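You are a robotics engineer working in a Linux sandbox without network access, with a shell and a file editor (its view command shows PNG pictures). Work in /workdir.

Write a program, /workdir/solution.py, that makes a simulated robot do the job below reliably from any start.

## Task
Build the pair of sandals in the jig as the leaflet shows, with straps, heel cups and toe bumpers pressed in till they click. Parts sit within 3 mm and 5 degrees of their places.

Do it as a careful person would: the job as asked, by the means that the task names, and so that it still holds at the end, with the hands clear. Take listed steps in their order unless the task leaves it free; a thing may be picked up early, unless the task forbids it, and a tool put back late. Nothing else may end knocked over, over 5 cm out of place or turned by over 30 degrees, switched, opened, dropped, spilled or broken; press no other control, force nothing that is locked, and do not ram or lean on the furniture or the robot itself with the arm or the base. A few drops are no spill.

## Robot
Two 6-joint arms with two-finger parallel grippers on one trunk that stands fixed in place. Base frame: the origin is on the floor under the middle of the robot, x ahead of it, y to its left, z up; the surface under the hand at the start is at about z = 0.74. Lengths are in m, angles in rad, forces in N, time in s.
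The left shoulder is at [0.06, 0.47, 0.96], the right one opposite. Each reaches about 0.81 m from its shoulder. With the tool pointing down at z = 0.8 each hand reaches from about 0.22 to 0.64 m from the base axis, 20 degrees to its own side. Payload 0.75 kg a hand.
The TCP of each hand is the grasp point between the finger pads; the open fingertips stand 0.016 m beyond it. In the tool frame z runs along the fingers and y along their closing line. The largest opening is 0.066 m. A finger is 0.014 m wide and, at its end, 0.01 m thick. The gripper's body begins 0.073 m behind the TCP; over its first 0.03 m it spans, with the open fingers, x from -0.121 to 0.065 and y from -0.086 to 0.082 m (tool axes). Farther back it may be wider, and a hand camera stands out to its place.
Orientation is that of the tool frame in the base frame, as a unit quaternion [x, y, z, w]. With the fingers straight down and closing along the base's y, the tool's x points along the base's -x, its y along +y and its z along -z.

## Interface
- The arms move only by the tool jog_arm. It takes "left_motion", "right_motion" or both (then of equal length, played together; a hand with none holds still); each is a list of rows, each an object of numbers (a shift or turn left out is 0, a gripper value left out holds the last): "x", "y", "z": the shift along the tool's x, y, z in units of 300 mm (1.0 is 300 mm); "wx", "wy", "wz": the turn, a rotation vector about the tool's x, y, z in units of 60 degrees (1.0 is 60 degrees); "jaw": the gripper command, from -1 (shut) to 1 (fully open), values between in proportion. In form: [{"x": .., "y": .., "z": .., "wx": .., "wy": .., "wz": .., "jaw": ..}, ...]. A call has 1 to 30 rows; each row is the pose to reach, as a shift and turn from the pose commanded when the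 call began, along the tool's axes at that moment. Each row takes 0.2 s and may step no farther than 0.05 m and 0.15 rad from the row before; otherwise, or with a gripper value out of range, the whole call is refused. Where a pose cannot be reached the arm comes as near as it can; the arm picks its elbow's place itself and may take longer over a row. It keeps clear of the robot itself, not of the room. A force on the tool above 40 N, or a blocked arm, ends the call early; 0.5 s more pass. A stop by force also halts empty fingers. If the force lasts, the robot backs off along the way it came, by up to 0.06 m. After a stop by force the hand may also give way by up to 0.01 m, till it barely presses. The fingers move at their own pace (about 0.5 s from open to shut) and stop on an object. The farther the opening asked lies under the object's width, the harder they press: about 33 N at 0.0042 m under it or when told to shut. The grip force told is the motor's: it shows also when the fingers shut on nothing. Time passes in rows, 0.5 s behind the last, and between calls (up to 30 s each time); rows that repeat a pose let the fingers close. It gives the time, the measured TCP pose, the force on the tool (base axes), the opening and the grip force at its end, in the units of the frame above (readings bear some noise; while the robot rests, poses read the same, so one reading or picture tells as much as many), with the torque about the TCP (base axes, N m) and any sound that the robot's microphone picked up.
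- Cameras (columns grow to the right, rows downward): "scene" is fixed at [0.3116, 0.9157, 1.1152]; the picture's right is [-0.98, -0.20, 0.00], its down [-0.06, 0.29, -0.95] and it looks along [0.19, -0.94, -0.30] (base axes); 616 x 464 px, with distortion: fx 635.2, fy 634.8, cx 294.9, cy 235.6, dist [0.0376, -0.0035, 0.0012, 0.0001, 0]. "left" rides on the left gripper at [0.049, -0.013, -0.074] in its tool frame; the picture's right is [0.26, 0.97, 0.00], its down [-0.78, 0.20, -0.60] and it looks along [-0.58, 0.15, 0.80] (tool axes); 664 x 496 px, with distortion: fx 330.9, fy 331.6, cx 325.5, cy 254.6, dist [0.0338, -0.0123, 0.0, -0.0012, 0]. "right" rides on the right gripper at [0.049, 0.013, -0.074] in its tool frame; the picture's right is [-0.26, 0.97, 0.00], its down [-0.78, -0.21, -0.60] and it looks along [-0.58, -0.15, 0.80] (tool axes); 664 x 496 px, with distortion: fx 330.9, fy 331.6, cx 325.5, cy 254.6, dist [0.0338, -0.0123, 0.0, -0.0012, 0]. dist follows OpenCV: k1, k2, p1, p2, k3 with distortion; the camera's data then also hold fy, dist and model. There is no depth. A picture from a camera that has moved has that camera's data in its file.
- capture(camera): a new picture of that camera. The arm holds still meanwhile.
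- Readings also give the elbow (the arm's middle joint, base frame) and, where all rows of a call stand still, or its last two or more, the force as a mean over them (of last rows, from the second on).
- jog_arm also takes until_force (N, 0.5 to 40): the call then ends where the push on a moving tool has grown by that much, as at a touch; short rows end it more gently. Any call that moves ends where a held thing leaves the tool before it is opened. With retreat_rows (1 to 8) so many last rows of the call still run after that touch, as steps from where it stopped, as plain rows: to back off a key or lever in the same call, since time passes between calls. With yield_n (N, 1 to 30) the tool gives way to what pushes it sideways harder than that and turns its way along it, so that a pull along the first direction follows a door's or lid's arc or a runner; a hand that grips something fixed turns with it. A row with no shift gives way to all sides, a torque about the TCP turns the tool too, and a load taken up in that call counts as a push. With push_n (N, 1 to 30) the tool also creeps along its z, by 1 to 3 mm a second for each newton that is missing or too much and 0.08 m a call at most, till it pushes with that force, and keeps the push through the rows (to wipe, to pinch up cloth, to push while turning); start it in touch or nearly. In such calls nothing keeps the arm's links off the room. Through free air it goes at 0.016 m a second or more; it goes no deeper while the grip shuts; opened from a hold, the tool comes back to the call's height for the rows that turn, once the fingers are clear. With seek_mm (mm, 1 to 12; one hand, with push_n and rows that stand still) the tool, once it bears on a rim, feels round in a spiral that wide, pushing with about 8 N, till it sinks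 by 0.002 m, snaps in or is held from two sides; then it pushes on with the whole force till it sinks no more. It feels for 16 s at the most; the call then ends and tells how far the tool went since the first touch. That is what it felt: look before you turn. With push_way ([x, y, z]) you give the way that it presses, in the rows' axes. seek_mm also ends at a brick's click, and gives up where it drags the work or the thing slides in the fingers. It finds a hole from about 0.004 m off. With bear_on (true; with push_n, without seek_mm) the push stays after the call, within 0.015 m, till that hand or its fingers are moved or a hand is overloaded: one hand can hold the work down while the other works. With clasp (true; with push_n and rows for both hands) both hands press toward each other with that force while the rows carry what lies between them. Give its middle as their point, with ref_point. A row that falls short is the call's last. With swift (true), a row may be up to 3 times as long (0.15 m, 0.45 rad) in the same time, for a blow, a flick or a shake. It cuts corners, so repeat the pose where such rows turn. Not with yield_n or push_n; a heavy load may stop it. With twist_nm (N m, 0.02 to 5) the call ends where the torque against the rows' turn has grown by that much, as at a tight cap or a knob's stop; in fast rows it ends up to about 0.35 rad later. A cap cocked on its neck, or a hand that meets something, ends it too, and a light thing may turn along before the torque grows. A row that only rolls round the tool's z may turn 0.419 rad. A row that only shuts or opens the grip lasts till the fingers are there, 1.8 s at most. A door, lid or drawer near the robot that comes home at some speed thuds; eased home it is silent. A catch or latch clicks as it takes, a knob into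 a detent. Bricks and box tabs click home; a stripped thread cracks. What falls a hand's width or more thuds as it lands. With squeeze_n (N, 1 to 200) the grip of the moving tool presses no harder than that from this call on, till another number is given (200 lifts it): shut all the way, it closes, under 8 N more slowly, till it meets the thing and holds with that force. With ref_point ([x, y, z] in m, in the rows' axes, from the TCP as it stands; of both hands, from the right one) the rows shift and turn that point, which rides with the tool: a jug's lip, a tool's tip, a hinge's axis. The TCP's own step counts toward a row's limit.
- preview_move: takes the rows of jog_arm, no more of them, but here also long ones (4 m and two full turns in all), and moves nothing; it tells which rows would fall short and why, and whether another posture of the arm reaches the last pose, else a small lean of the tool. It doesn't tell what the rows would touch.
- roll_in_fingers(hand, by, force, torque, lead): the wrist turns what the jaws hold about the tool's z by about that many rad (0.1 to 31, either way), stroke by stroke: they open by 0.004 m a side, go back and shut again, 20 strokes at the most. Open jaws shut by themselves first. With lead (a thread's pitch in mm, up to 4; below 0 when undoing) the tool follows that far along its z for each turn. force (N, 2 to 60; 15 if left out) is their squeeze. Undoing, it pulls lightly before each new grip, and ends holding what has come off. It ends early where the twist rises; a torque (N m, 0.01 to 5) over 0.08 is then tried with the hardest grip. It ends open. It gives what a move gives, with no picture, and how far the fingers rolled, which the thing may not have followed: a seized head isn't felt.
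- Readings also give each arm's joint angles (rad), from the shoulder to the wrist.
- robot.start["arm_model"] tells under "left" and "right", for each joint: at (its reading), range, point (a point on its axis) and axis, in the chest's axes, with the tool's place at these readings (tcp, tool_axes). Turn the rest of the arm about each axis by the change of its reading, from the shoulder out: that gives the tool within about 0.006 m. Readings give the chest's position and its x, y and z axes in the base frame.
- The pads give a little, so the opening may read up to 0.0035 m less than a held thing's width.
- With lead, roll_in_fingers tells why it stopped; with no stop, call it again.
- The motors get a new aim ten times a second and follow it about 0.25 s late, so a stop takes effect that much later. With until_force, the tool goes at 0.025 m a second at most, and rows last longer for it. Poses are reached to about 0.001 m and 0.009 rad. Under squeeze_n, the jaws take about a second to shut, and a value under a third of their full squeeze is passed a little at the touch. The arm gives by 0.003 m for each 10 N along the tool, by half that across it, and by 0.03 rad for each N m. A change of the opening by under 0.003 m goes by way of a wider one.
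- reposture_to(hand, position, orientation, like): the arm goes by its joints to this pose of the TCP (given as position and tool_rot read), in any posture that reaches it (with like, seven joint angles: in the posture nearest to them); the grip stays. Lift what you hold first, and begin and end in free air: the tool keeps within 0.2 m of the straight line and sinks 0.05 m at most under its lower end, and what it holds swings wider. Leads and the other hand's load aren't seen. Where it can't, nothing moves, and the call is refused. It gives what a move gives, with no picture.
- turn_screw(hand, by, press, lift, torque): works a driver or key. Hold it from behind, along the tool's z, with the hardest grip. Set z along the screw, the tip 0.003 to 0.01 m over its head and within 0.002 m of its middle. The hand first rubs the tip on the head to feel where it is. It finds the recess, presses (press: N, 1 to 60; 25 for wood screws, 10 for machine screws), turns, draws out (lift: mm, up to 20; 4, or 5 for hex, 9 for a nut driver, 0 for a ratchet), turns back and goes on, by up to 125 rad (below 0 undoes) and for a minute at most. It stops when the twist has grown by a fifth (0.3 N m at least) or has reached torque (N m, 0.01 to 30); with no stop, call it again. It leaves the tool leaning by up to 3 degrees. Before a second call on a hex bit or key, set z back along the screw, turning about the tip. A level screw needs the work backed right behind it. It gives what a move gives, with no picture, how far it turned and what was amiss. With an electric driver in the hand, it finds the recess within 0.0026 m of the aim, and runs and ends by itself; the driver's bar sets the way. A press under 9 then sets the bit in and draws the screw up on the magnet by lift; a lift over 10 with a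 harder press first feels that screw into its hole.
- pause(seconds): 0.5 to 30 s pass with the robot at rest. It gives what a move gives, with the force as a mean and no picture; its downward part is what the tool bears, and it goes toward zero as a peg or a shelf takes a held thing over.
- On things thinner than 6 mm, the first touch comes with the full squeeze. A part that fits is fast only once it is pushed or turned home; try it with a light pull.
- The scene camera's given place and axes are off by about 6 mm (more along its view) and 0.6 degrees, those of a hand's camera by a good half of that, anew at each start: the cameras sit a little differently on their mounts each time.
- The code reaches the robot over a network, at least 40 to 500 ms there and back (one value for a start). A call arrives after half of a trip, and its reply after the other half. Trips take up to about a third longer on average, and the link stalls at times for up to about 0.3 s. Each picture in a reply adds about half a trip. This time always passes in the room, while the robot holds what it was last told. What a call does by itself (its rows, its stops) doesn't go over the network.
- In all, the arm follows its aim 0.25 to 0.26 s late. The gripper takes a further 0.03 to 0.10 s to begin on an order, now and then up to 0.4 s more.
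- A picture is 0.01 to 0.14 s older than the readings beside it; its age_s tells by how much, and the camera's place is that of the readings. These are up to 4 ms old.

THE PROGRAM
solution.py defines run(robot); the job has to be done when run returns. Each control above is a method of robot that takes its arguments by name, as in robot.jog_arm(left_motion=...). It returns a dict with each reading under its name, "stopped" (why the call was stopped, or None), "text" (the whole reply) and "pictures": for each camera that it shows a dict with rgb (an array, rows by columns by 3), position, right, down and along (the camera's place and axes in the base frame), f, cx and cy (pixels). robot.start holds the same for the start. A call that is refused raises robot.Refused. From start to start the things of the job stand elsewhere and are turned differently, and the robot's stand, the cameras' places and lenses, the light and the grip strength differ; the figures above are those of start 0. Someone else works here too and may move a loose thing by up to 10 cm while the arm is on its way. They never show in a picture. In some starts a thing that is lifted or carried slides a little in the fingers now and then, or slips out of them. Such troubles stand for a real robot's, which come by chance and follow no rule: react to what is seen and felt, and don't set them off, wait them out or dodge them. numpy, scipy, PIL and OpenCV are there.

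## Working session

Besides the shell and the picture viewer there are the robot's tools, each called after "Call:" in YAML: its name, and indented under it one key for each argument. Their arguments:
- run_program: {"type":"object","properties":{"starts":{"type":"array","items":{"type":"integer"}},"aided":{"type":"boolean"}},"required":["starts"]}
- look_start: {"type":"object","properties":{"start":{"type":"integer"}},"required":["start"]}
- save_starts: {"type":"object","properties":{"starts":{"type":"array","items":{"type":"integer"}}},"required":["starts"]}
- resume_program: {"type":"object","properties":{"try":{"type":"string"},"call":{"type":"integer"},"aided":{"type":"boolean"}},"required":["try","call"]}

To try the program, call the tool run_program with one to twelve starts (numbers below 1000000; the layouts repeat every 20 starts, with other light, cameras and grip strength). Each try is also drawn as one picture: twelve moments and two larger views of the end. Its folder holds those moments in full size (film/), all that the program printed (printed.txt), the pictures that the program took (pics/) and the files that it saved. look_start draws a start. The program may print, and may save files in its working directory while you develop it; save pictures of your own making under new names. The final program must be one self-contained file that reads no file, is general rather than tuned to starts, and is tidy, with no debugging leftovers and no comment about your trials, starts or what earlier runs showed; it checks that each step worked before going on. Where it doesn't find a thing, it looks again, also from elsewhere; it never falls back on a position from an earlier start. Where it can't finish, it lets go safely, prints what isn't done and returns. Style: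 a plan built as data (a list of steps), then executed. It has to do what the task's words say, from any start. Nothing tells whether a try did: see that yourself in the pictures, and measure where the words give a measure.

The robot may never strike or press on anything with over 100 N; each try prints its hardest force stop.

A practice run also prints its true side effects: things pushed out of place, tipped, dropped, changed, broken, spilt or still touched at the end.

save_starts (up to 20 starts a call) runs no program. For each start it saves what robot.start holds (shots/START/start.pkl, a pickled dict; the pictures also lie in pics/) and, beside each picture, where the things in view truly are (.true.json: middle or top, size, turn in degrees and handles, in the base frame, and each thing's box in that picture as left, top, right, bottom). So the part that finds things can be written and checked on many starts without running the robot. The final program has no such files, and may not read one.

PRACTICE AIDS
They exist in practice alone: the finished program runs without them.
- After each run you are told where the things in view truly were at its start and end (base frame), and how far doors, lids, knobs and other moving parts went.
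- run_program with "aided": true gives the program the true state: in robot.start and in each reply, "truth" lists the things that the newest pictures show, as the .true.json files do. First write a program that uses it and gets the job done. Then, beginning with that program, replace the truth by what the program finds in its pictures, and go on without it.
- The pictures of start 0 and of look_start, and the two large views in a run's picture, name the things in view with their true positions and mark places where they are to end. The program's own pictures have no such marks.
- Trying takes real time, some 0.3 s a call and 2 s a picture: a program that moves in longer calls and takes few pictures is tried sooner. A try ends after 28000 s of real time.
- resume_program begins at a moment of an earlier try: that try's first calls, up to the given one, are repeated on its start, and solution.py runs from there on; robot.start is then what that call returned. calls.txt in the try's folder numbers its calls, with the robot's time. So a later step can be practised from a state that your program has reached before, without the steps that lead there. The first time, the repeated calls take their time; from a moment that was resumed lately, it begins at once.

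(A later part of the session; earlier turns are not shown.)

View /workdir/tmp/m1.png

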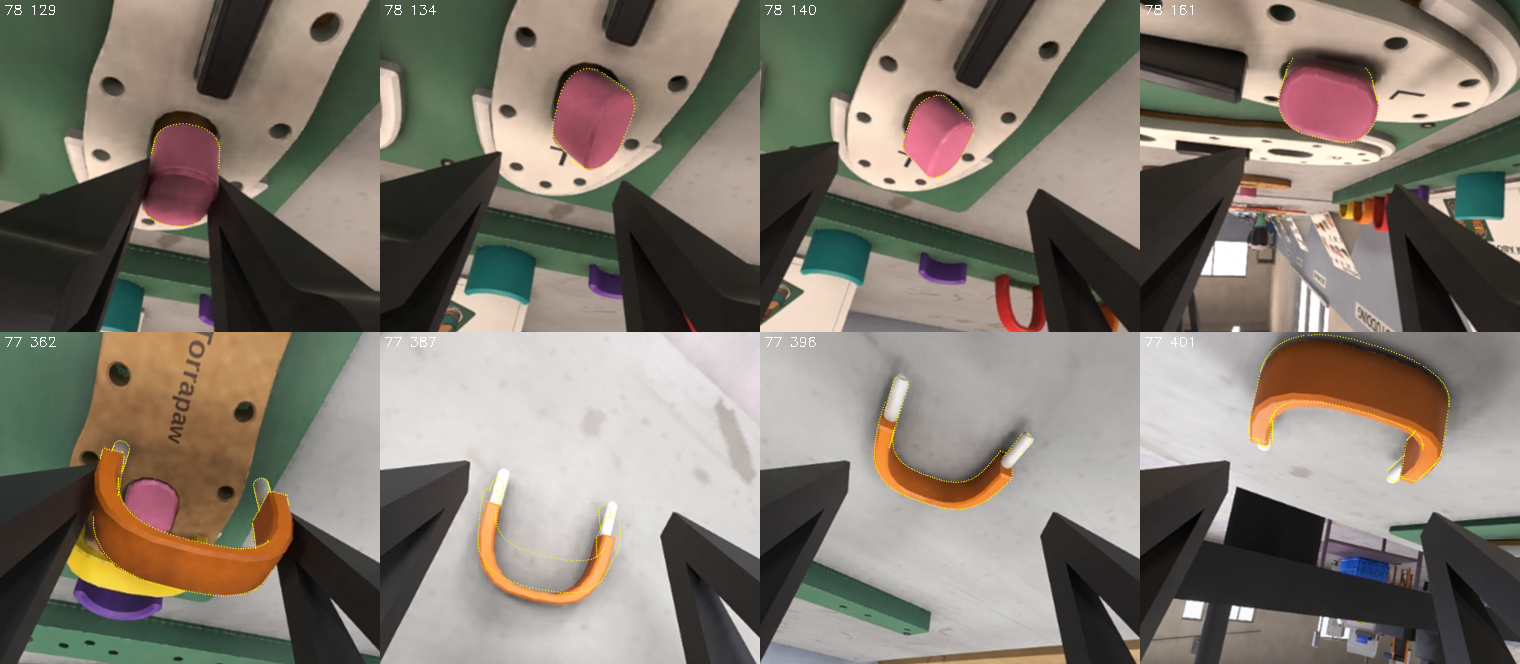

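```bash
cd /workdir && wc -l src/* && cat src/h_job.py
```

```text
   84 src/a_head.py
  137 src/b_shapes.py
  145 src/c_models.py
  187 src/d_picture.py
  294 src/e_arm.py
  327 src/f_world.py
  219 src/g_plan.py
  508 src/h_job.py
 1901 total
# ---------------------------------------------------------------- the job

Step = namedtuple("Step", "action arguments")
PLAN = [Step("calibrate", [1]), Step("calibrate", [-1]), Step("find_jig", []),
        Step("survey", [1]), Step("survey", [-1]),
        Step("fit", ["outsole", 1]), Step("fit", ["outsole", -1]),
        Step("fit", ["shank", -1]), Step("fit", ["shank", 1]),
        Step("fit", ["heel cushion", 1]), Step("fit", ["ball cushion", 1]),
        Step("fit", ["heel cushion", -1]), Step("fit", ["ball cushion", -1]),
        Step("check", [INSERTS, 1]), Step("check", [INSERTS, -1]),
        Step("fit", ["footbed", -1]), Step("fit", ["footbed", 1]),
        Step("fit", ["heel cup", -1]), Step("fit", ["heel cup", 1]),
        Step("fit", ["toe bumper", -1]), Step("fit", ["toe bumper", 1]),
        Step("fit", ["toe strap", 1]), Step("fit", ["middle strap", 1]), Step("fit", ["instep strap", 1]),
        Step("fit", ["toe strap", -1]), Step("fit", ["middle strap", -1]), Step("fit", ["instep strap", -1]),
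        Step("check", [SOCKETS, -1]), Step("check", [SOCKETS, 1])]
ATTEMPTS = 6

# How deep (mm) a part sinks into its place, and how high its worst corner may stand for it to count as in there.
ENTRY = {"outsole": 7, "footbed": 13, **dict.fromkeys(INSERTS, 7), **dict.fromkeys(SOCKETS, PEG)}
PROUD = {"outsole": 2, "footbed": 2, **dict.fromkeys(INSERTS, 4), **dict.fromkeys(SOCKETS, PEG - 5)}
PRESS_ROUNDS = (9, 15, 9)
ASIDES = ((0, 0), (0, 0), (-0.9, 0), (0, 0.9), (0, -0.9), (0.9, 0))
LOOKOUTS = ((0.33, 0.17), (0.36, 0.36), (0.42, 0.36), (0.30, 0.30), (0.42, 0.22))
TIP = np.array([7.0, 0, 16]) * MM
CLEAR_OF_RACK = np.array([-0.045, 0, 0.025])


class Builder:
    def __init__(self, robot):
        self.world = World(robot)
        self.hands, self.parts, self.link = self.world.hands, self.world.parts, self.world.link
        self.part, self.setbacks = None, Counter()

    # ------------------------------------------------------------ moving about

    def travel(self, hand, target):
        """Goes up, over everything on the way, and down to the target or as near above it as is safe."""
        relief, points = Relief(self.world), hand_points(hand.opening)
        if hand.load is not None:
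            points = np.vstack([points, apply(hand.load.pose, hand.load.points[::3])])
        way, roundabout = hand.way_to(target)
        rooms = [min(relief.room(apply(at, points), 15), apply(at, points)[:, 2].min() - TABLE - 0.018) for at in way]
        height = max(at[2, 3] - room for at, room in zip(way, rooms)) + 0.012
        rise = [way[0]] * int(way[0][2, 3] < height - 0.004)
        for stop in rise + way[8:17:8] * int(roundabout) + [target]:
            hand.move(shifted(stop, UP * max(0, height - stop[2, 3])))

    def park(self, hand, height=0.92):
        hand.opening = OPEN
        self.travel(hand, pose([0.38, self.world.midline + hand.side * 0.3, height], attitude(0, 10 * DEG)))

    def make_way_for(self, hand):
        other = self.hands[-hand.side]
        if other.side * (other.tool[1, 3] - self.world.midline) < 0.25 or other.tool[2, 3] < 0.88:
            self.park(other)

    def peer(self, spot, distance, heading=0, tilt=10):
        """Brings the nearer hand's camera before a spot, and returns that hand."""
        hand = self.hands[1 if spot[1] > self.world.midline else -1]
        self.make_way_for(hand)
        hand.opening = OPEN
        self.travel(hand, aim(hand, spot, UP * distance, heading, tilt, 0.02))
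        return hand

    # ------------------------------------------------------------ looking round

    def lookouts(self, hand):
        """Takes the hand to one place after another from which it overlooks its half of the bench."""
        for x, y in LOOKOUTS:
            target = pose([x, self.world.midline + hand.side * y, 1.0], attitude(0, 0))
            if hand.looked_from is None:
                with suppress(Trouble):
                    hand.start_from(target)
            if norm(difference(hand.command, target)) > 0.001:
                hand.move(target)
            yield

    def calibrate(self, side):
        hand = self.hands[side]
        if not any(calibrate_mount(hand, self.world.snap(hand)) for _ in self.lookouts(hand)):
            raise Trouble(f"the {hand.name} camera does not show the fingers")

    def find_jig(self):
        """Finds the jig, and behind it the rack with its parts."""
        world = self.world
        for hand in self.hands.values():
            for _ in self.lookouts(hand):
                picture = world.snap(hand)
                if world.search(picture, hand, world.jig, (0.24, 0.66, -0.4, 0.3)):
                    behind = world.jig.pose @ pose([0.18, 0, 0])
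                    world.put(world.rack, None, behind, spread([15, 15, 0.05], [0.02, 0.02, 2]))
                    for kind, side in itertools.product(SOCKETS, (1, -1)):
                        world.put(self.parts[kind, side], world.rack, rack_place(kind, side), SEATED)
                    if world.track(picture, hand, world.rack):
                        return
                world.lose(world.rack)
                for part in self.parts.values():
                    world.put(part, None, None, NOTHING)
        raise Trouble("the jig and the rack are not to be seen")

    def survey(self, side):
        """Finds the loose parts of one sandal. Any that stay unseen are sought when their turn comes."""
        world, hand = self.world, self.hands[side]
        loose = [self.parts[kind, side] for kind in COLOURS if kind not in SOCKETS]
        area = (0.26, 0.62, *sorted(self.world.midline + side * np.array([0.11, 0.57])))
        for number, _ in enumerate(self.lookouts(hand)):
            picture = world.look(hand, distance=0.6)
            missing = [part for part in loose if part.pose is None and not world.search(picture, hand, part, area)]
            if number and not missing:
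                break
        for part in loose:
            if part.pose is not None:
                part.pose = nearest_alike(part, part.pose, world.jig.pose)
        world.note("survey", hand.name, number, [(p.kind, round(p.quality, 2)) for p in loose if p.pose is not None])

    def locate(self, part):
        """Seeks a part that has strayed: round its last place first, then all over the bench."""
        world, seat_site = self.world, self.seat_site(part)
        hints = [self.place_of(seat_site)] + ([] if part.last_place is None else [part.last_place])
        before, last = hints[-1], apply(hints[-1], part.middle)[:2]
        if part.kind in SOCKETS:
            hints.append(world.place(world.rack) @ rack_place(part.kind, part.side))
        spots = [last + step for step in ((0, 0), (-0.07, 0.07), (-0.07, -0.07), (0.06, 0))]
        grid = itertools.product((0.33, 0.55), self.world.midline + np.linspace(-0.48, 0.48, 7))
        for x, y in spots + sorted(grid, key=lambda spot: norm(spot - last)):
            hand = self.peer([x, y, TABLE], 0.17)
            picture = world.look(hand, distance=0.35)
            area = (max(x - 0.2, 0.2), min(x + 0.2, 0.74), y - 0.2, y + 0.2)
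            if world.search(picture, hand, part, area, hints) and self.examine(part, hints):
                break
            world.put(part, None, None, NOTHING)
        else:
            raise Trouble(f"the {part} is nowhere to be seen")
        part.askew = True
        part.pose = nearest_alike(part, part.pose, before)
        if self.is_in(part):
            world.hand_over(part, seat_site.base, SEATED * 4)
        elif part.kind not in SOCKETS and part.pose[2, 2] > np.cos(5 * DEG) and \
                np.ptp(np.r_[apply(part.pose, part.rims[-1][0])[:, 2], TABLE]) < 0.003:
            part.askew = False
            world.level(part, TABLE)
        world.note("located", str(part), part.askew, np.round(world.place(part)[:3, 3], 4), np.round(rotvec(world.place(part)[:3, :3]) / DEG))

    def examine(self, part, hints):
        """Looks at a part from close by and from several sides, until two views agree. Tells whether they did."""
        world, agreeing, failures = self.world, 0, 0
        for heading, tilt in ((-35, 24), (35, 24), (0, 0), (-60, 10), (60, 10)):
            place = world.place(part)
            x, y, z = apply(place, part.middle)
            hand = self.peer([x, y, z], 0.05 + 0.4 * part.radius, heading, tilt)
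            picture, area = world.look(hand, part, [CROOKED]), (x - 0.07, x + 0.07, y - 0.07, y + 0.07)
            world.note("examine", str(part), round(part.quality, 2), np.round(difference(world.place(part), place) / UNITS, 1))
            if part.quality > 0.6:
                agreeing += 1
            elif world.search(picture, hand, part, area, [world.place(part), *hints]):
                agreeing = 1
            else:
                failures += 1
                world.put(part, None, place, FALLEN)
            if 2 in (agreeing, failures):
                break
        return agreeing == 2 and apply(world.place(part), part.points)[:, 2].min() > TABLE - 0.006

    # ------------------------------------------------------------ where a part is, against where it is to go

    def seat_site(self, part):
        base = self.parts["footbed" if part.kind in SOCKETS else "outsole", part.side]
        return Site(self.world.jig if part.kind == "outsole" else base, seat(part.kind, part.side), ENTRY[part.kind], 0)

    def place_of(self, site):
        return self.world.place(site.base) @ site.pose

    def offset(self, part, site):
        """The nudge from a site to the part, in the site's axes."""
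        offset = inverse(self.place_of(site)) @ self.world.place(part)
        return difference(nearest_alike(part, offset, np.eye(4)), np.eye(4))

    def miss(self, part, site, aside=(0, 0)):
        """How far (mm) a part is off a site at its worst corner: sideways, and upward."""
        delta, (length, width) = self.offset(part, site), abs(part.box[:, :2]).max(0)
        twist = abs(delta[5]) * max(length, width) * (part.kind != "heel cushion")
        self.world.last_miss = np.round(delta / UNITS, 1)  # note
        return norm(delta[:2] / MM - aside) + twist / MM, (delta[2] + abs(delta[3:5]) @ [width, length]) / MM

    def is_in(self, part):
        if part.pose is None or self.seat_site(part).base.pose is None or isinstance(part.parent, Hand):
            return False
        sideways, upward = self.miss(part, self.seat_site(part))
        return sideways < 4.5 and -7 < upward < PROUD[part.kind]

    # ------------------------------------------------------------ picking

    def sight(self, part, move):
        """Hovers over a part with open fingers. Tells whether it lies where the move takes it to lie."""
        world, hand = self.world, move.hand
        expected = world.place(part)
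        tool = expected @ move.tool
        hover = shifted(tool, UP * (apply(expected, part.points)[:, 2].max() + 0.03 - tool[2, 3]))
        self.make_way_for(hand)
        hand.opening = opening_for(move.hold)
        self.travel(hand, hover)
        if norm(difference(hand.tool, hover)[:3]) > 0.008:
            hand.move(hover)
        picture = world.look(hand, part, [CROOKED if part.askew else FOUND if part.parent is None else SEATED * 9])
        world.note("seen", round(part.quality, 2), np.round(difference(world.place(part), expected) / UNITS, 1))
        if part not in picture.seen:
            world.lose(part)
            return False
        moved = difference(world.place(part), expected)
        return norm(moved[:3]) < 0.012 and norm(moved[3:]) < 10 * DEG

    def reach(self, hand, target):
        """Lowers the open fingers round a part."""
        if norm(difference(hand.tool, target)[:2]) > 0.003:
            hand.move(shifted(target, UP * (hand.tool[2, 3] - target[2, 3] - 0.006)))
        heights = []
        for attempt in range(8):
            hand.approach(target)
            heights.append(hand.tool[2, 3] - target[2, 3])
            if attempt > 1 and min(heights[-3:]) > 0.003:
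                break
            miss = np.abs(difference(hand.tool, target)[:3] @ target[:3, :3]) / MM
            self.world.note("reach", np.round(difference(hand.tool, target) / UNITS, 1))
            if miss[1] < 3 and norm(miss[::2]) < 1.8 + 0.4 * attempt:
                return
        raise Trouble(f"the {hand.name} hand did not get to the {self.part}")

    def square_up(self, part, move):
        """Shut fingers draw a loose part to their middle, and turn one with flat sides to their pads."""
        tool = move.hand.tool
        held, nominal = inverse(tool) @ part.pose, inverse(move.tool)
        if part.kind in INSERTS:
            closing = held[:3, :3] @ move.tool[:3, 1]
            held = nudged(held, np.r_[0, 0, 0, np.cross(closing, [0, 1, 0])])
        part.pose = tool @ shifted(held, [0, -apply(held @ inverse(nominal), PAD)[1], 0])

    def draw(self, hand, height):
        """Pulls the held part straight up in short steps; an arm that falls behind would drag it aside and jam it."""
        start, part, pull, risen = hand.tool, hand.load, 1.5, 0
        for step in [2] + [5] * 9:
            before = risen
            hand.move(shifted(start, UP * (risen + step * MM)), SLOW, -pull)
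            risen = hand.tool[2, 3] - start[2, 3]
            self.world.note("  draw", pull, np.round(difference(hand.tool, start)[:3] / MM, 1), hand.gap, self.link.robot.last[hand.name + "_contact_force"])
            if risen > height:
                return
            pull = min(pull + 1.5, 9) if risen - before < 2 * MM else pull
        hand.move(start, SLOW)
        self.let_go(hand, None)
        raise Trouble(f"the {part} is stuck")

    def pick(self, part, move):
        world, hand, width = self.world, move.hand, move.hold.width * MM
        self.reach(hand, world.place(part) @ move.tool)
        hand.shut(FIRM if move.hold.width == PINCH else LIGHT if part.kind in SOCKETS else FULL)
        world.note("gap", hand.gap, width)
        if not max(width - 0.006, 0.002) < hand.gap < width + (0.012 if move.hold.width == PINCH else 0.004):
            raise Trouble(f"the fingers did not close on the {part}")
        if part.parent is None:
            self.square_up(part, move)
        world.loosen(part, RELEASED if part.askew else LOOSE * 4 if part.parent is None else SEATED)
        world.look(hand, part, [CROOKED] * part.askew)
        if part.kind in INSERTS and part.parent is None:
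            self.square_up(part, move)
        world.hand_over(part, hand, HELD * (25 if part.askew else 4))
        hand.load, hand.load_width, start = part, width, hand.tool
        world.note("held", round(part.quality, 2), np.round(difference(inverse(part.pose), move.tool) / UNITS, 1))
        if part.kind in SOCKETS or part.askew:
            self.draw(hand, (ENTRY[part.kind] + 4) * MM)
        hand.squeeze = FULL
        if abs(start[0, 3] - world.rack.pose[0, 3]) < 0.02 and part.kind in SOCKETS:
            hand.move(shifted(hand.tool, CLEAR_OF_RACK))

    # ------------------------------------------------------------ putting down

    def tool_for(self, part, site, height, aside=(0, 0)):
        place = self.place_of(site)
        return shifted(place, (place[:3, :2] @ aside + UP * height) * MM) @ inverse(part.pose)

    def line_up(self, hand, site, height, aside):
        """Hovers with the part over a site until the camera shows it true. Tells whether it came near enough."""
        part = hand.load
        for _ in range(4):
            for attempt in range(5):
                hand.approach(self.tool_for(part, site, height, aside))
                if self.miss(part, site, aside)[0] < 0.7 + 0.2 * attempt:
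                    break
            self.world.look(hand)
            error = self.miss(part, site, aside)[0]
            self.world.note("hover", attempt, self.world.last_miss, round(part.quality, 2))
            if error < 1.2:
                break
        return error < 2.5

    def sink(self, hand, site, height, push, aside=(0, 0)):
        """Lowers the part to a height (mm) over a site, with a push (N). Gives the height that it came to."""
        hand.move(self.tool_for(hand.load, site, height, aside), SLOW, push)
        self.world.note("sink", height, push, self.miss(hand.load, site) and self.world.last_miss, self.link.clicks)
        return self.miss(hand.load, site)[1]

    def enter(self, hand, site):
        """Gets the part started in its holes or its pocket, lifting it again wherever it meets a rim."""
        part, started = hand.load, site.entry - 2.7
        for aside in ASIDES:
            if self.line_up(hand, site, site.entry + (5 if part.radius > 0.05 else 4), aside):
                drag = 0
                for push in (1.5, 2, 2):
                    if self.sink(hand, site, site.entry - 4.5, push, np.add(aside, drag)) < started:
                        return
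                    drag = np.clip(aside - self.offset(part, site)[:2] / MM, -1.5, 1.5)
                self.world.look(hand)
                if self.miss(part, site)[1] < started:
                    return
                self.world.note("blocked", self.world.last_miss)
            elif not hand.reaches(self.tool_for(part, site, site.entry)):
                raise Trouble(f"the arm does not reach the {site.base} with the {part} as it sits in the fingers")
        raise Trouble(f"the {part} does not go into the {site.base}")

    def put(self, hand, site):
        world, part = self.world, hand.load
        on_sole = site.base not in (None, world.rack, world.jig)
        clicking, covering = on_sole and part.kind in SOCKETS, part.kind == "footbed"
        self.travel(hand, self.tool_for(part, site, site.entry + 10))
        if on_sole:
            world.loosen(site.base, spread([0.3, 0.3, 0], [0, 0, 0.15]))
        world.look(hand)
        if on_sole and not covering and site.base.quality < 0.25:
            world.lose(site.base)
            raise Trouble(f"the {site.base} is no longer in its place")
        if site.base is None:
            hand.approach(self.tool_for(part, site, 6))
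            self.sink(hand, site, -1, 2)
        else:
            self.enter(hand, site)
            clicks = self.link.clicks
            for push in (5, 9) if clicking else (4, 8):
                if self.sink(hand, site, 0, push) < 1.2 and not clicking or self.link.clicks > clicks:
                    break
        self.let_go(hand, site.base, 3 * clicking)
        picture = world.look(hand, part, [CROOKED])
        world.note("placed", str(part), self.miss(part, site) and world.last_miss, round(part.quality, 2), self.link.clicks)
        if part not in picture.seen or not self.is_in(part):
            world.lose(part)

    def let_go(self, hand, base, push=0):
        world, part = self.world, hand.load
        top = apply(world.place(part), part.points)[:, 2].max()
        world.hand_over(part, base, RELEASED)
        hand.load, part.askew = None, True
        hand.release(hand.load_width + FINGER_PLAY, max(top + 0.028 - hand.tool[2, 3], 0.02), push)

    # ------------------------------------------------------------ pressing home

    def press(self, part, enough):
        """Presses on a pegged part with the shut fingertips until it clicks, or is down and has borne enough (N)."""
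        world, hand = self.world, self.hands[part.side]
        spot = np.array([WALLS[part.kind][0][-1][0] * MM if part.kind in WALLS else 0, 0, part.box[1, 2]])
        home = apply(self.place_of(self.seat_site(part)), spot)
        axes = aim(hand, home, TIP, 0, 10, 0.06)[:3, :3]

        def tool(place, height):
            return pose(apply(place, spot) + UP * height, axes) @ pose(-TIP)

        self.make_way_for(hand)
        hand.opening = 0
        self.travel(hand, tool(world.place(part), 0.02))
        world.look(hand)
        for attempt in range(6):
            hand.approach(tool(world.place(part), 0.007))
            miss = difference(hand.tool, tool(world.place(part), 0))
            world.note("press", str(part), round(part.quality, 2), np.round(miss[:3] / MM, 1))
            if norm(miss[:2]) < (1.3 + 0.2 * attempt) * MM:
                break
        clicks, down = self.link.clicks, tool(self.place_of(self.seat_site(part)), 0)
        for push in (5, 9, 15, 22):
            hand.move(down, SLOW, push)
            world.note("  pushed", push, np.round(difference(hand.tool, down)[:3] / MM, 1), self.link.clicks)
            if self.link.clicks > clicks or push >= enough and hand.tool[2, 3] < down[2, 3] + 0.002:
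                break
        hand.release(0, 0.025)

    def click_in(self, part):
        """Presses this part, then the others, until as many clicks have been heard as parts are fitted."""
        world, link = self.world, self.link
        fitted = [other for other in self.parts.values() if other.kind in SOCKETS and self.is_in(other)]
        fitted.sort(key=lambda other: norm(difference(world.place(other), world.place(part))[:3]))
        for enough, other in itertools.product(PRESS_ROUNDS, fitted):
            for _ in range(3):
                if link.clicks >= len(fitted):
                    link.clicks = len(fitted)
                    return True
                pops = link.pops
                self.press(other, enough)
                if link.pops == pops:
                    break
        world.lose(part)
        self.locate(part)
        home = self.is_in(part) and self.miss(part, self.seat_site(part))[1] < 3
        link.clicks = len(fitted) - (not home)
        if home:
            print(f"The {part} looks home, but its click was not heard.")
        return home

    # ------------------------------------------------------------ the steps

    def fit(self, kind, side):
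        """Brings a part to its place from wherever it is, until it is seen, and where it clicks heard, to be in."""
        world = self.world
        part = self.parts[kind, side]
        site = self.seat_site(part)
        if site.base.pose is None:
            self.fit(site.base.kind, side)
        self.part = part
        for _ in range(8):
            if part.pose is None:
                self.locate(part)
            if self.is_in(part) and (kind not in SOCKETS or self.click_in(part)):
                if kind in SOCKETS:
                    world.put(part, site.base, shifted(site.pose, UP * MM), SEATED)
                else:
                    world.level(part, site.pose[2, 3])
                self.part, part.askew = None, False
                return
            move = plan_move(world, part, site, self.setbacks)
            part.pose = part.pose @ move.symmetry
            if self.sight(part, move):
                self.setbacks[part, move.hand, move.hold] += 1
                self.pick(part, move)
                self.put(move.hand, move.site)
                self.setbacks[part, move.hand, move.hold] -= 1
        raise Trouble(f"the {part} will not go into its place")

    def check(self, kinds, side):
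        """Looks over a layer of one sandal, and fits anew what is not in its place."""
        world = self.world
        hand = self.peer(apply(world.jig.pose @ seat("outsole", side), UP * 0.02), 0.09)
        seen = world.look(hand).seen
        for kind in kinds:
            part = self.parts[kind, side]
            if part not in seen and part.pose is not None:
                hand = self.peer(apply(world.place(part), part.middle), 0.06)
                seen |= world.look(hand, part, [RELEASED]).seen
            world.note("check", str(part), part in seen, round(part.quality, 2))
            if part not in seen:
                world.lose(part)
            self.fit(kind, side)

    def handiest_site(self, hand, bases):
        """The free site at which the held part is put down most easily, on the bench also leaning."""
        part, relief = hand.load, Relief(self.world)
        leans = np.outer(np.arange(-60, 61, 20) * DEG, part.pose[1, :3])
        sites = [site for site in rest_sites(self.world, relief, part, leans) if site.base in bases]
        tools = np.reshape([self.tool_for(part, site, 2) for site in sites], (-1, 4, 4))
        costs = tool_costs(hand, relief, tools, hand.load_width + FINGER_PLAY, 0.03) + [site.cost for site in sites]
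        if not np.any(costs < COST_LIMIT):
            raise Trouble(f"there is no room for the {part}")
        self.world.note("aside", str(part), len(sites), round(float(costs.min())), str(sites[np.argmin(costs)].base), np.round(rotvec(sites[np.argmin(costs)].pose[:3, :3]) / DEG))
        return sites[np.argmin(costs)]

    def set_aside(self, hand):
        """Puts the held part back in the rack or on the bench or, failing that, lowers it where it is."""
        world, part = self.world, hand.load
        for bases in ([world.rack, None], [None]):
            if hand.holding:
                with suppress(Trouble):
                    self.put(hand, self.handiest_site(hand, bases))
        if hand.holding:
            with suppress(Trouble):
                drop = max(Relief(world).room(apply(world.place(part), part.points)), 0)
                hand.move(shifted(hand.tool, -UP * drop), SLOW, 1.5)

    def recover(self):
        """Frees the hands after a trouble. The part that was being worked on is then to be sought anew."""
        for hand in self.hands.values():
            if hand.holding:
                self.set_aside(hand)
        if self.part is not None:
            self.world.lose(self.part)
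        for hand in self.hands.values():
            hand.load, hand.squeeze = None, FULL
            if hand.tool[2, 3] < 0.88 or 0.002 < hand.gap and hand.opening == 0:
                with suppress(Trouble):
                    hand.release(hand.gap + FINGER_PLAY if hand.gap > 0.002 else 0, 0.04)

    def do(self, step):
        """Carries out a step, starting it anew after each trouble. Tells whether it worked."""
        for _ in range(ATTEMPTS):
            try:
                getattr(self, step.action)(*step.arguments)
                return True
            except (Trouble, ValueError, cv2.error) as trouble:
                print(f"Trouble: {trouble}.")
                self.recover()
        return False


def run(robot):
    builder = Builder(robot)
    finished = all(builder.do(step) for step in PLAN)
    for hand in builder.hands.values():
        with suppress(Trouble):
            builder.park(hand, 1.02)
    if finished:
        print("Both sandals are built.")
    else:
        missing = [str(part) for part in builder.parts.values() if not builder.is_in(part)]
        print("Not done:", ", ".join(missing) or "the last check of the sandals")
```

```bash
cd /workdir && cat src/g_plan.py
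```

```text
# ---------------------------------------------------------------- choosing a grasp

Hold = namedtuple("Hold", "contact width heading cost roll", defaults=[0])
Site = namedtuple("Site", "base pose entry cost")
Move = namedtuple("Move", "hand hold symmetry tool site")
FINGER_PLAY, PINCH = 0.018, 8
DETOUR_COST, SPARE_COST, TURN_ROUND_COST, DIRECT_LIMIT, COST_LIMIT = 120, 150, 200, 160, 900
LEANS = [(tilt, shallow) for tilt in range(-170, 190, 2) for shallow in (0, 3)]
PAD = np.array([3.0, 0, 12]) * MM
GRIPPER_BLOCKS = [((-0.03, 0.035), 0.088, (-0.073, -0.103)), ((0.04, 0.065), 0.028, (-0.073, -0.095)),
                  ((-0.121, -0.05), 0.04, (-0.085, -0.13))]
WING_PINCHES = [(5.5, 18.6, 28.5, 44, 40), (5.5, 18.6, 28.5, 47, 45), (4.4, 17.8, 30, 44, 80),
                (2.2, 16.2, 32.5, 45, 130)]
HOLDS = {"outsole": [Hold((-26, 0, 7.5), 54, 0, 0)],
         "footbed": [Hold((-26, 0, 7.5), 54, 0, 0)],
         "shank": [Hold((0, 0, 12), 10, 0, 0), Hold((0, 0, 12), 48, 90, 25), Hold((0, 0, 12), 48, -90, 25)],
         "heel cushion": [Hold((0, 0, 14), 22, 0, 0)],
         "ball cushion": [Hold((0, 0, 14), 22, 0, 0), Hold((0, 0, 14), 32, 90, 25), Hold((0, 0, 14), 32, -90, 25)],
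         "heel cup": [Hold((7.5, 0, 22), 46, skew, 3 * abs(skew)) for skew in (0, 6, -6)]
         + [Hold((7.5, 0, 22), 46, 180, 10)]
         + [Hold((x, side * y, z), PINCH, side * heading, cost)
            for side in (1, -1) for x, y, z, heading, cost in WING_PINCHES],
         "toe bumper": [Hold((-5.5, 0, 10), 44, skew, 3 * abs(skew)) for skew in (0, 6, -6, 12, -12)]
         + [Hold((-5.5, 0, 10), 44, 180, 10)],
         "instep strap": [Hold((0, 0, 14), 48, 0, 0)],
         "middle strap": [Hold((0, 0, 10), 60, 0, 0)],
         "toe strap": [Hold((0, 0, 9), 60, 0, 0)]}


def spare_holds(kind):
    """More holds on a pegged part, for where the usual ones find no room or are out of reach."""
    holds = []
    if kind in ARCHES:
        line = curve(both_halves(ARCHES[kind], 0))
        for (y, z), (dy, dz) in zip(line[30:151:30], np.gradient(line, axis=0)[30:151:30]):
            holds += [Hold((0, y, z), PINCH, 0, SPARE_COST, np.arctan2(-dy, dz) / DEG + flip) for flip in (0, 180)]
    elif kind in WALLS:
        line, height = curve(both_halves(WALLS[kind][0], 1)), WALLS[kind][2]
        for (x, y), (dx, dy) in zip(line[20::65], np.gradient(line, axis=0)[20::65]):
            holds += [Hold((x, y, z), PINCH, np.arctan2(dy, dx) / DEG + flip, SPARE_COST)
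                      for flip in (0, 180) for z in [height - 3] + [height / 2] * int(abs(y) > 14)]
        holds += [Hold((x, y, (height - PEG) / 2), height + PEG, 0, SPARE_COST, roll)
                  for x, y in pegs_of(kind) for roll in (90, -90)]
    return holds


def symmetries(part):
    """The turns that leave a part looking the same."""
    step = 15 if part.kind == "heel cushion" else 180 if part.kind in INSERTS or part.kind in ARCHES else 360
    flips = [np.eye(4)] + [pose(UP * part.box[1, 2], rx(np.pi))] * (part.kind in INSERTS)
    return np.array([flip @ pose(axes=rz(turn * DEG)) for flip in flips for turn in range(0, 360, step)])


def nearest_alike(part, place, reference):
    """Of the poses in which a part looks as it does at a place, the most upright and nearest to a reference."""
    return max(place @ symmetries(part), key=lambda alike: 4 * alike[2, 2] + np.sum(alike[:3, :3] * reference[:3, :3]))


def opening_for(hold):
    return min(OPEN, hold.width * MM + FINGER_PLAY)


def hand_points(opening):
    """Points on the fingers and on the front of the gripper's body, in the tool frame."""
    grid = np.meshgrid(np.linspace(0, 0.065, 17), np.linspace(0, 1, 6), np.linspace(0, 1, 4), (1, -1))
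    back, across, out, side = (values.ravel() for values in grid)
    fingers = np.c_[-0.003 - 0.36 * back + across * (0.012 + 0.55 * back),
                    side * (opening / 2 + out * (0.005 + 0.42 * back)), 0.016 - back]
    blocks = [np.stack(np.meshgrid(np.linspace(*xs, 6), np.arange(-y, y + MM, 0.008), zs), -1).reshape(-1, 3)
              for xs, y, zs in GRIPPER_BLOCKS]
    return np.vstack([fingers, *blocks])


class Relief:
    """A map of how high the known things stand over the bench."""
    CORNER, SIZE = np.array([0.15, -0.75]), (1400, 750)

    def __init__(self, world, but=()):
        patches = []
        for body in world.known():
            if body not in but and not isinstance(body.parent, Hand):
                for rims in body.rims:
                    rims = apply(world.place(body), rims)
                    cells = np.int32(np.rint((rims[..., :2] - self.CORNER) / MM))
                    level = abs(cells[0] - cells[1]).max() < 3
                    patches.append((rims[..., 2].max(), cells[1] if level else cv2.convexHull(np.vstack(cells))))
        leaflet = np.zeros(self.SIZE[1])
        if world.rack.pose is not None:
            far_ends = [apply(world.place(body), body.points)[:, 0].max() for body in but]
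            foot = max([world.rack.pose[0, 3] + 0.055, *far_ends])
            leaflet = 1.4 * np.maximum(self.CORNER[0] + np.arange(self.SIZE[1]) * MM - foot, 0)
        self.maps = {0: np.tile(np.float32(TABLE + leaflet), (self.SIZE[0], 1))}
        for top, outline in sorted(patches, key=lambda patch: patch[0]):
            cv2.fillPoly(self.maps[0], [outline], top)

    def read(self, heights, points):
        cells = np.clip(np.rint((points[..., :2] - self.CORNER) / MM).astype(int), 0, np.array(self.SIZE[::-1]) - 1)
        return heights[cells[..., 1], cells[..., 0]]

    def under(self, points, margin=0):
        """The greatest height within a margin (mm) of each point; with a margin below 0, the least."""
        if margin not in self.maps:
            window = np.ones((2 * abs(margin) + 1,) * 2)
            self.maps[margin] = cv2.dilate(self.maps[0], window) if margin > 0 else cv2.erode(self.maps[0], window)
        return self.read(self.maps[margin], points)

    def ground(self, points):
        """The heights of the broad surfaces, on which a thing may lie."""
        return self.read(cv2.morphologyEx(self.maps[0], cv2.MORPH_OPEN, np.ones((25, 25))), points)

    def room(self, points, margin=0):
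        """The least height of a set of points, or of each of many sets, over the things."""
        return np.min(points[..., 2] - self.under(points, margin), -1)

    def crowding(self, points):
        """A cost that grows as the points come near to things."""
        nearness = sum(cost * (self.room(points, margin) < 0) for margin, cost in ((0, 300), (2, 30), (4, 5)))
        return nearness + COST_LIMIT * (self.room(points, -3) < -0.003)


def tool_costs(hand, relief, tools, opening, reserve):
    """How awkward each of many tool poses is: leaning, turned, at the edge of the arm's range or near to things."""
    tilt, roll = np.arctan2(-tools[:, 2, 0], -tools[:, 2, 2]) / DEG, np.arcsin(np.clip(tools[:, 2, 1], -1, 1)) / DEG
    heading = np.arctan2(-tools[:, 0, 1], tools[:, 1, 1])
    costs = 0.5 * abs(tilt - 10) + 15 * (tilt < 5) + 1.5 * abs(roll) + 12 * (1 - np.cos(heading + 0.3 * hand.side))
    costs[(abs(tilt) > 68) | (abs(roll) > 40)] = np.inf
    fair = np.flatnonzero(np.isfinite(costs))
    if len(fair):
        costs[fair] += 3000 * hand.strain(tools[fair], reserve) + 400 * hand.strain(tools[fair], 0.035)
    costs[costs > COST_LIMIT / 2] = np.inf
    fair, points = np.flatnonzero(np.isfinite(costs)), hand_points(opening)
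    for first in range(0, len(fair), 100):
        chosen = fair[first:first + 100]
        costs[chosen] += relief.crowding(points @ tools[chosen, :3, :3].transpose(0, 2, 1) + tools[chosen, None, :3, 3])
    return costs


def rest_sites(world, relief, part, leans=np.zeros((1, 3))):
    """Where a part may be put down on its way: in its slot of the rack, or on a free spot of the bench."""
    faces = [(face, 40) for face in TOPPLED.get(part.kind, [])]
    if part.kind not in ARCHES:
        faces.append((UPRIGHT, 100 if part.kind in WALLS else 0))
    faces = [(face @ rot(lean), cost + 400 * norm(lean)) for face, cost in faces for lean in leans]
    sites = [Site(world.rack, rack_place(part.kind, part.side), PEG, 0)] if part.kind in SOCKETS else []
    spots = sorted(itertools.product(np.arange(0.3, 0.57, 0.02), np.arange(0, 0.45, 0.02)),
                   key=lambda spot: np.hypot(spot[0] - 0.44, spot[1] - 0.24))
    margin = 15 if part.radius > 0.05 else 40
    for side, (face, cost), turn in itertools.product((1, -1), faces, range(0, 360, 30)):
        places = (part.resting([x, world.midline + side * y, TABLE], rz(turn * DEG) @ face) for x, y in spots)
        free = (place for place in places if relief.room(apply(place, part.points[::4]), margin) > -0.002)
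        sites += [Site(None, place, 0, cost) for place in itertools.islice(free, 1)]
    return sites


def grasps(part, hold):
    """The tool's poses in the part's frame for each lean of a hold, and their costs where the part is in the way."""
    frame = pose(np.array(hold.contact) * MM, rz(hold.heading * DEG) @ rx(hold.roll * DEG))
    tools = np.array([frame @ pose(axes=attitude(0, tilt * DEG)) @ pose(-PAD - UP * shallow * MM)
                      for tilt, shallow in LEANS])
    costs = np.array([hold.cost + 15.0 * shallow for _, shallow in LEANS])
    if hold.width == PINCH:
        for opening, cost in ((opening_for(hold), 60), (hold.width * MM, 6)):
            points = hand_points(opening)
            tips = points[(points[:, 2] > -0.035) & (points[:, 0] < 0.011)]
            costs += [cost * part.holds(apply(tool, tips)).sum() for tool in tools]
    return tools, costs


def best_move(world, relief, part, holds, sites, setbacks):
    """The first move of the easiest way to the first of the sites, with stops at the others. Gives its cost too."""
    turns, tools = symmetries(part), {hold: grasps(part, hold) for hold in holds}
    ways = list(itertools.product(world.hands.values(), holds))
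    own = np.hstack([tools[hold][1] + 25 * (hand.side != part.side) + 30 * setbacks[part, hand, hold]
                     for hand, hold in ways])

    def costs_at(place, reserve):
        """For each turn of the part and each grasp, what it costs to have the hand there."""
        return np.hstack([tool_costs(hand, relief, (place @ turns[:, None] @ tools[hold][0]).reshape(-1, 4, 4),
                                     opening_for(hold), reserve).reshape(len(turns), -1) for hand, hold in ways])

    def costs_of(site):
        return costs_at(shifted(world.place(site.base) @ site.pose, UP * 0.002), 0.06 if site.entry == PEG else 0.03)

    start, exact = costs_at(world.place(part), 0.012), np.array([costs_of(site) for site in sites])
    ends = np.minimum(exact, exact.min(1, keepdims=True) + TURN_ROUND_COST * (part.kind != "heel cushion"))
    onward = np.r_[0, np.full(len(sites) - 1, np.inf)]
    for _ in range(2):
        onward = np.min(ends + own + np.min(ends.T + onward, 2).T, (1, 2)) + [DETOUR_COST + site.cost for site in sites]
        onward[0] = 0
    totals = start + own + ends + onward[:, None, None]
    best = site, turn, grasp = np.unravel_index(np.argmin(totals), totals.shape)
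    if max(start[turn, grasp], ends[best], totals[best] / 2) > COST_LIMIT:
        return np.inf, None
    hand, hold = ways[grasp // len(LEANS)]
    before, after = turns[turn], turns[turn if ends[best] == exact[best] else np.argmin(exact[site, :, grasp])]
    world.note("plan", str(part), hand.name, np.round(np.r_[hold.contact, hold.width, hold.heading, hold.roll]), LEANS[grasp % len(LEANS)], "cost", round(totals[best]), "start", round(start[turn, grasp]), "end", round(ends[best]), "site", site, len(sites), "FLIP" * int(ends[best] != exact[best] and part.kind != "heel cushion"))
    tool = after @ tools[hold][0][grasp % len(LEANS)]
    return totals[best], Move(hand, hold, before @ inverse(after), tool, sites[site])


def plan_move(world, part, goal, setbacks):
    """Plans to take a part straight to a goal or, where that is hard, by regrasping it on the way."""
    relief = Relief(world, [part])
    cost, move = best_move(world, relief, part, HOLDS[part.kind], [goal], setbacks)
    if cost > DIRECT_LIMIT:
        sites = [goal] + rest_sites(world, relief, part)
        cost, move = best_move(world, relief, part, HOLDS[part.kind] + spare_holds(part.kind), sites, setbacks)
    if move is None:
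        raise Trouble(f"no hand can take the {part} where it lies")
    return move


def aim(hand, spot, point, heading, tilt, reserve):
    """The pose that has a point of the tool on a spot, as near to a heading and tilt (degrees) as the arm allows."""
    options = np.array(list(itertools.product(range(-90, 91, 5), range(-10, 62, 2))))
    tools = np.array([pose(spot, attitude(*option * DEG)) for option in options]) @ pose(-point)
    return tools[np.argmin(3000 * hand.strain(tools, reserve) + abs(options - [heading, tilt]) @ [0.6, 0.5])]
```

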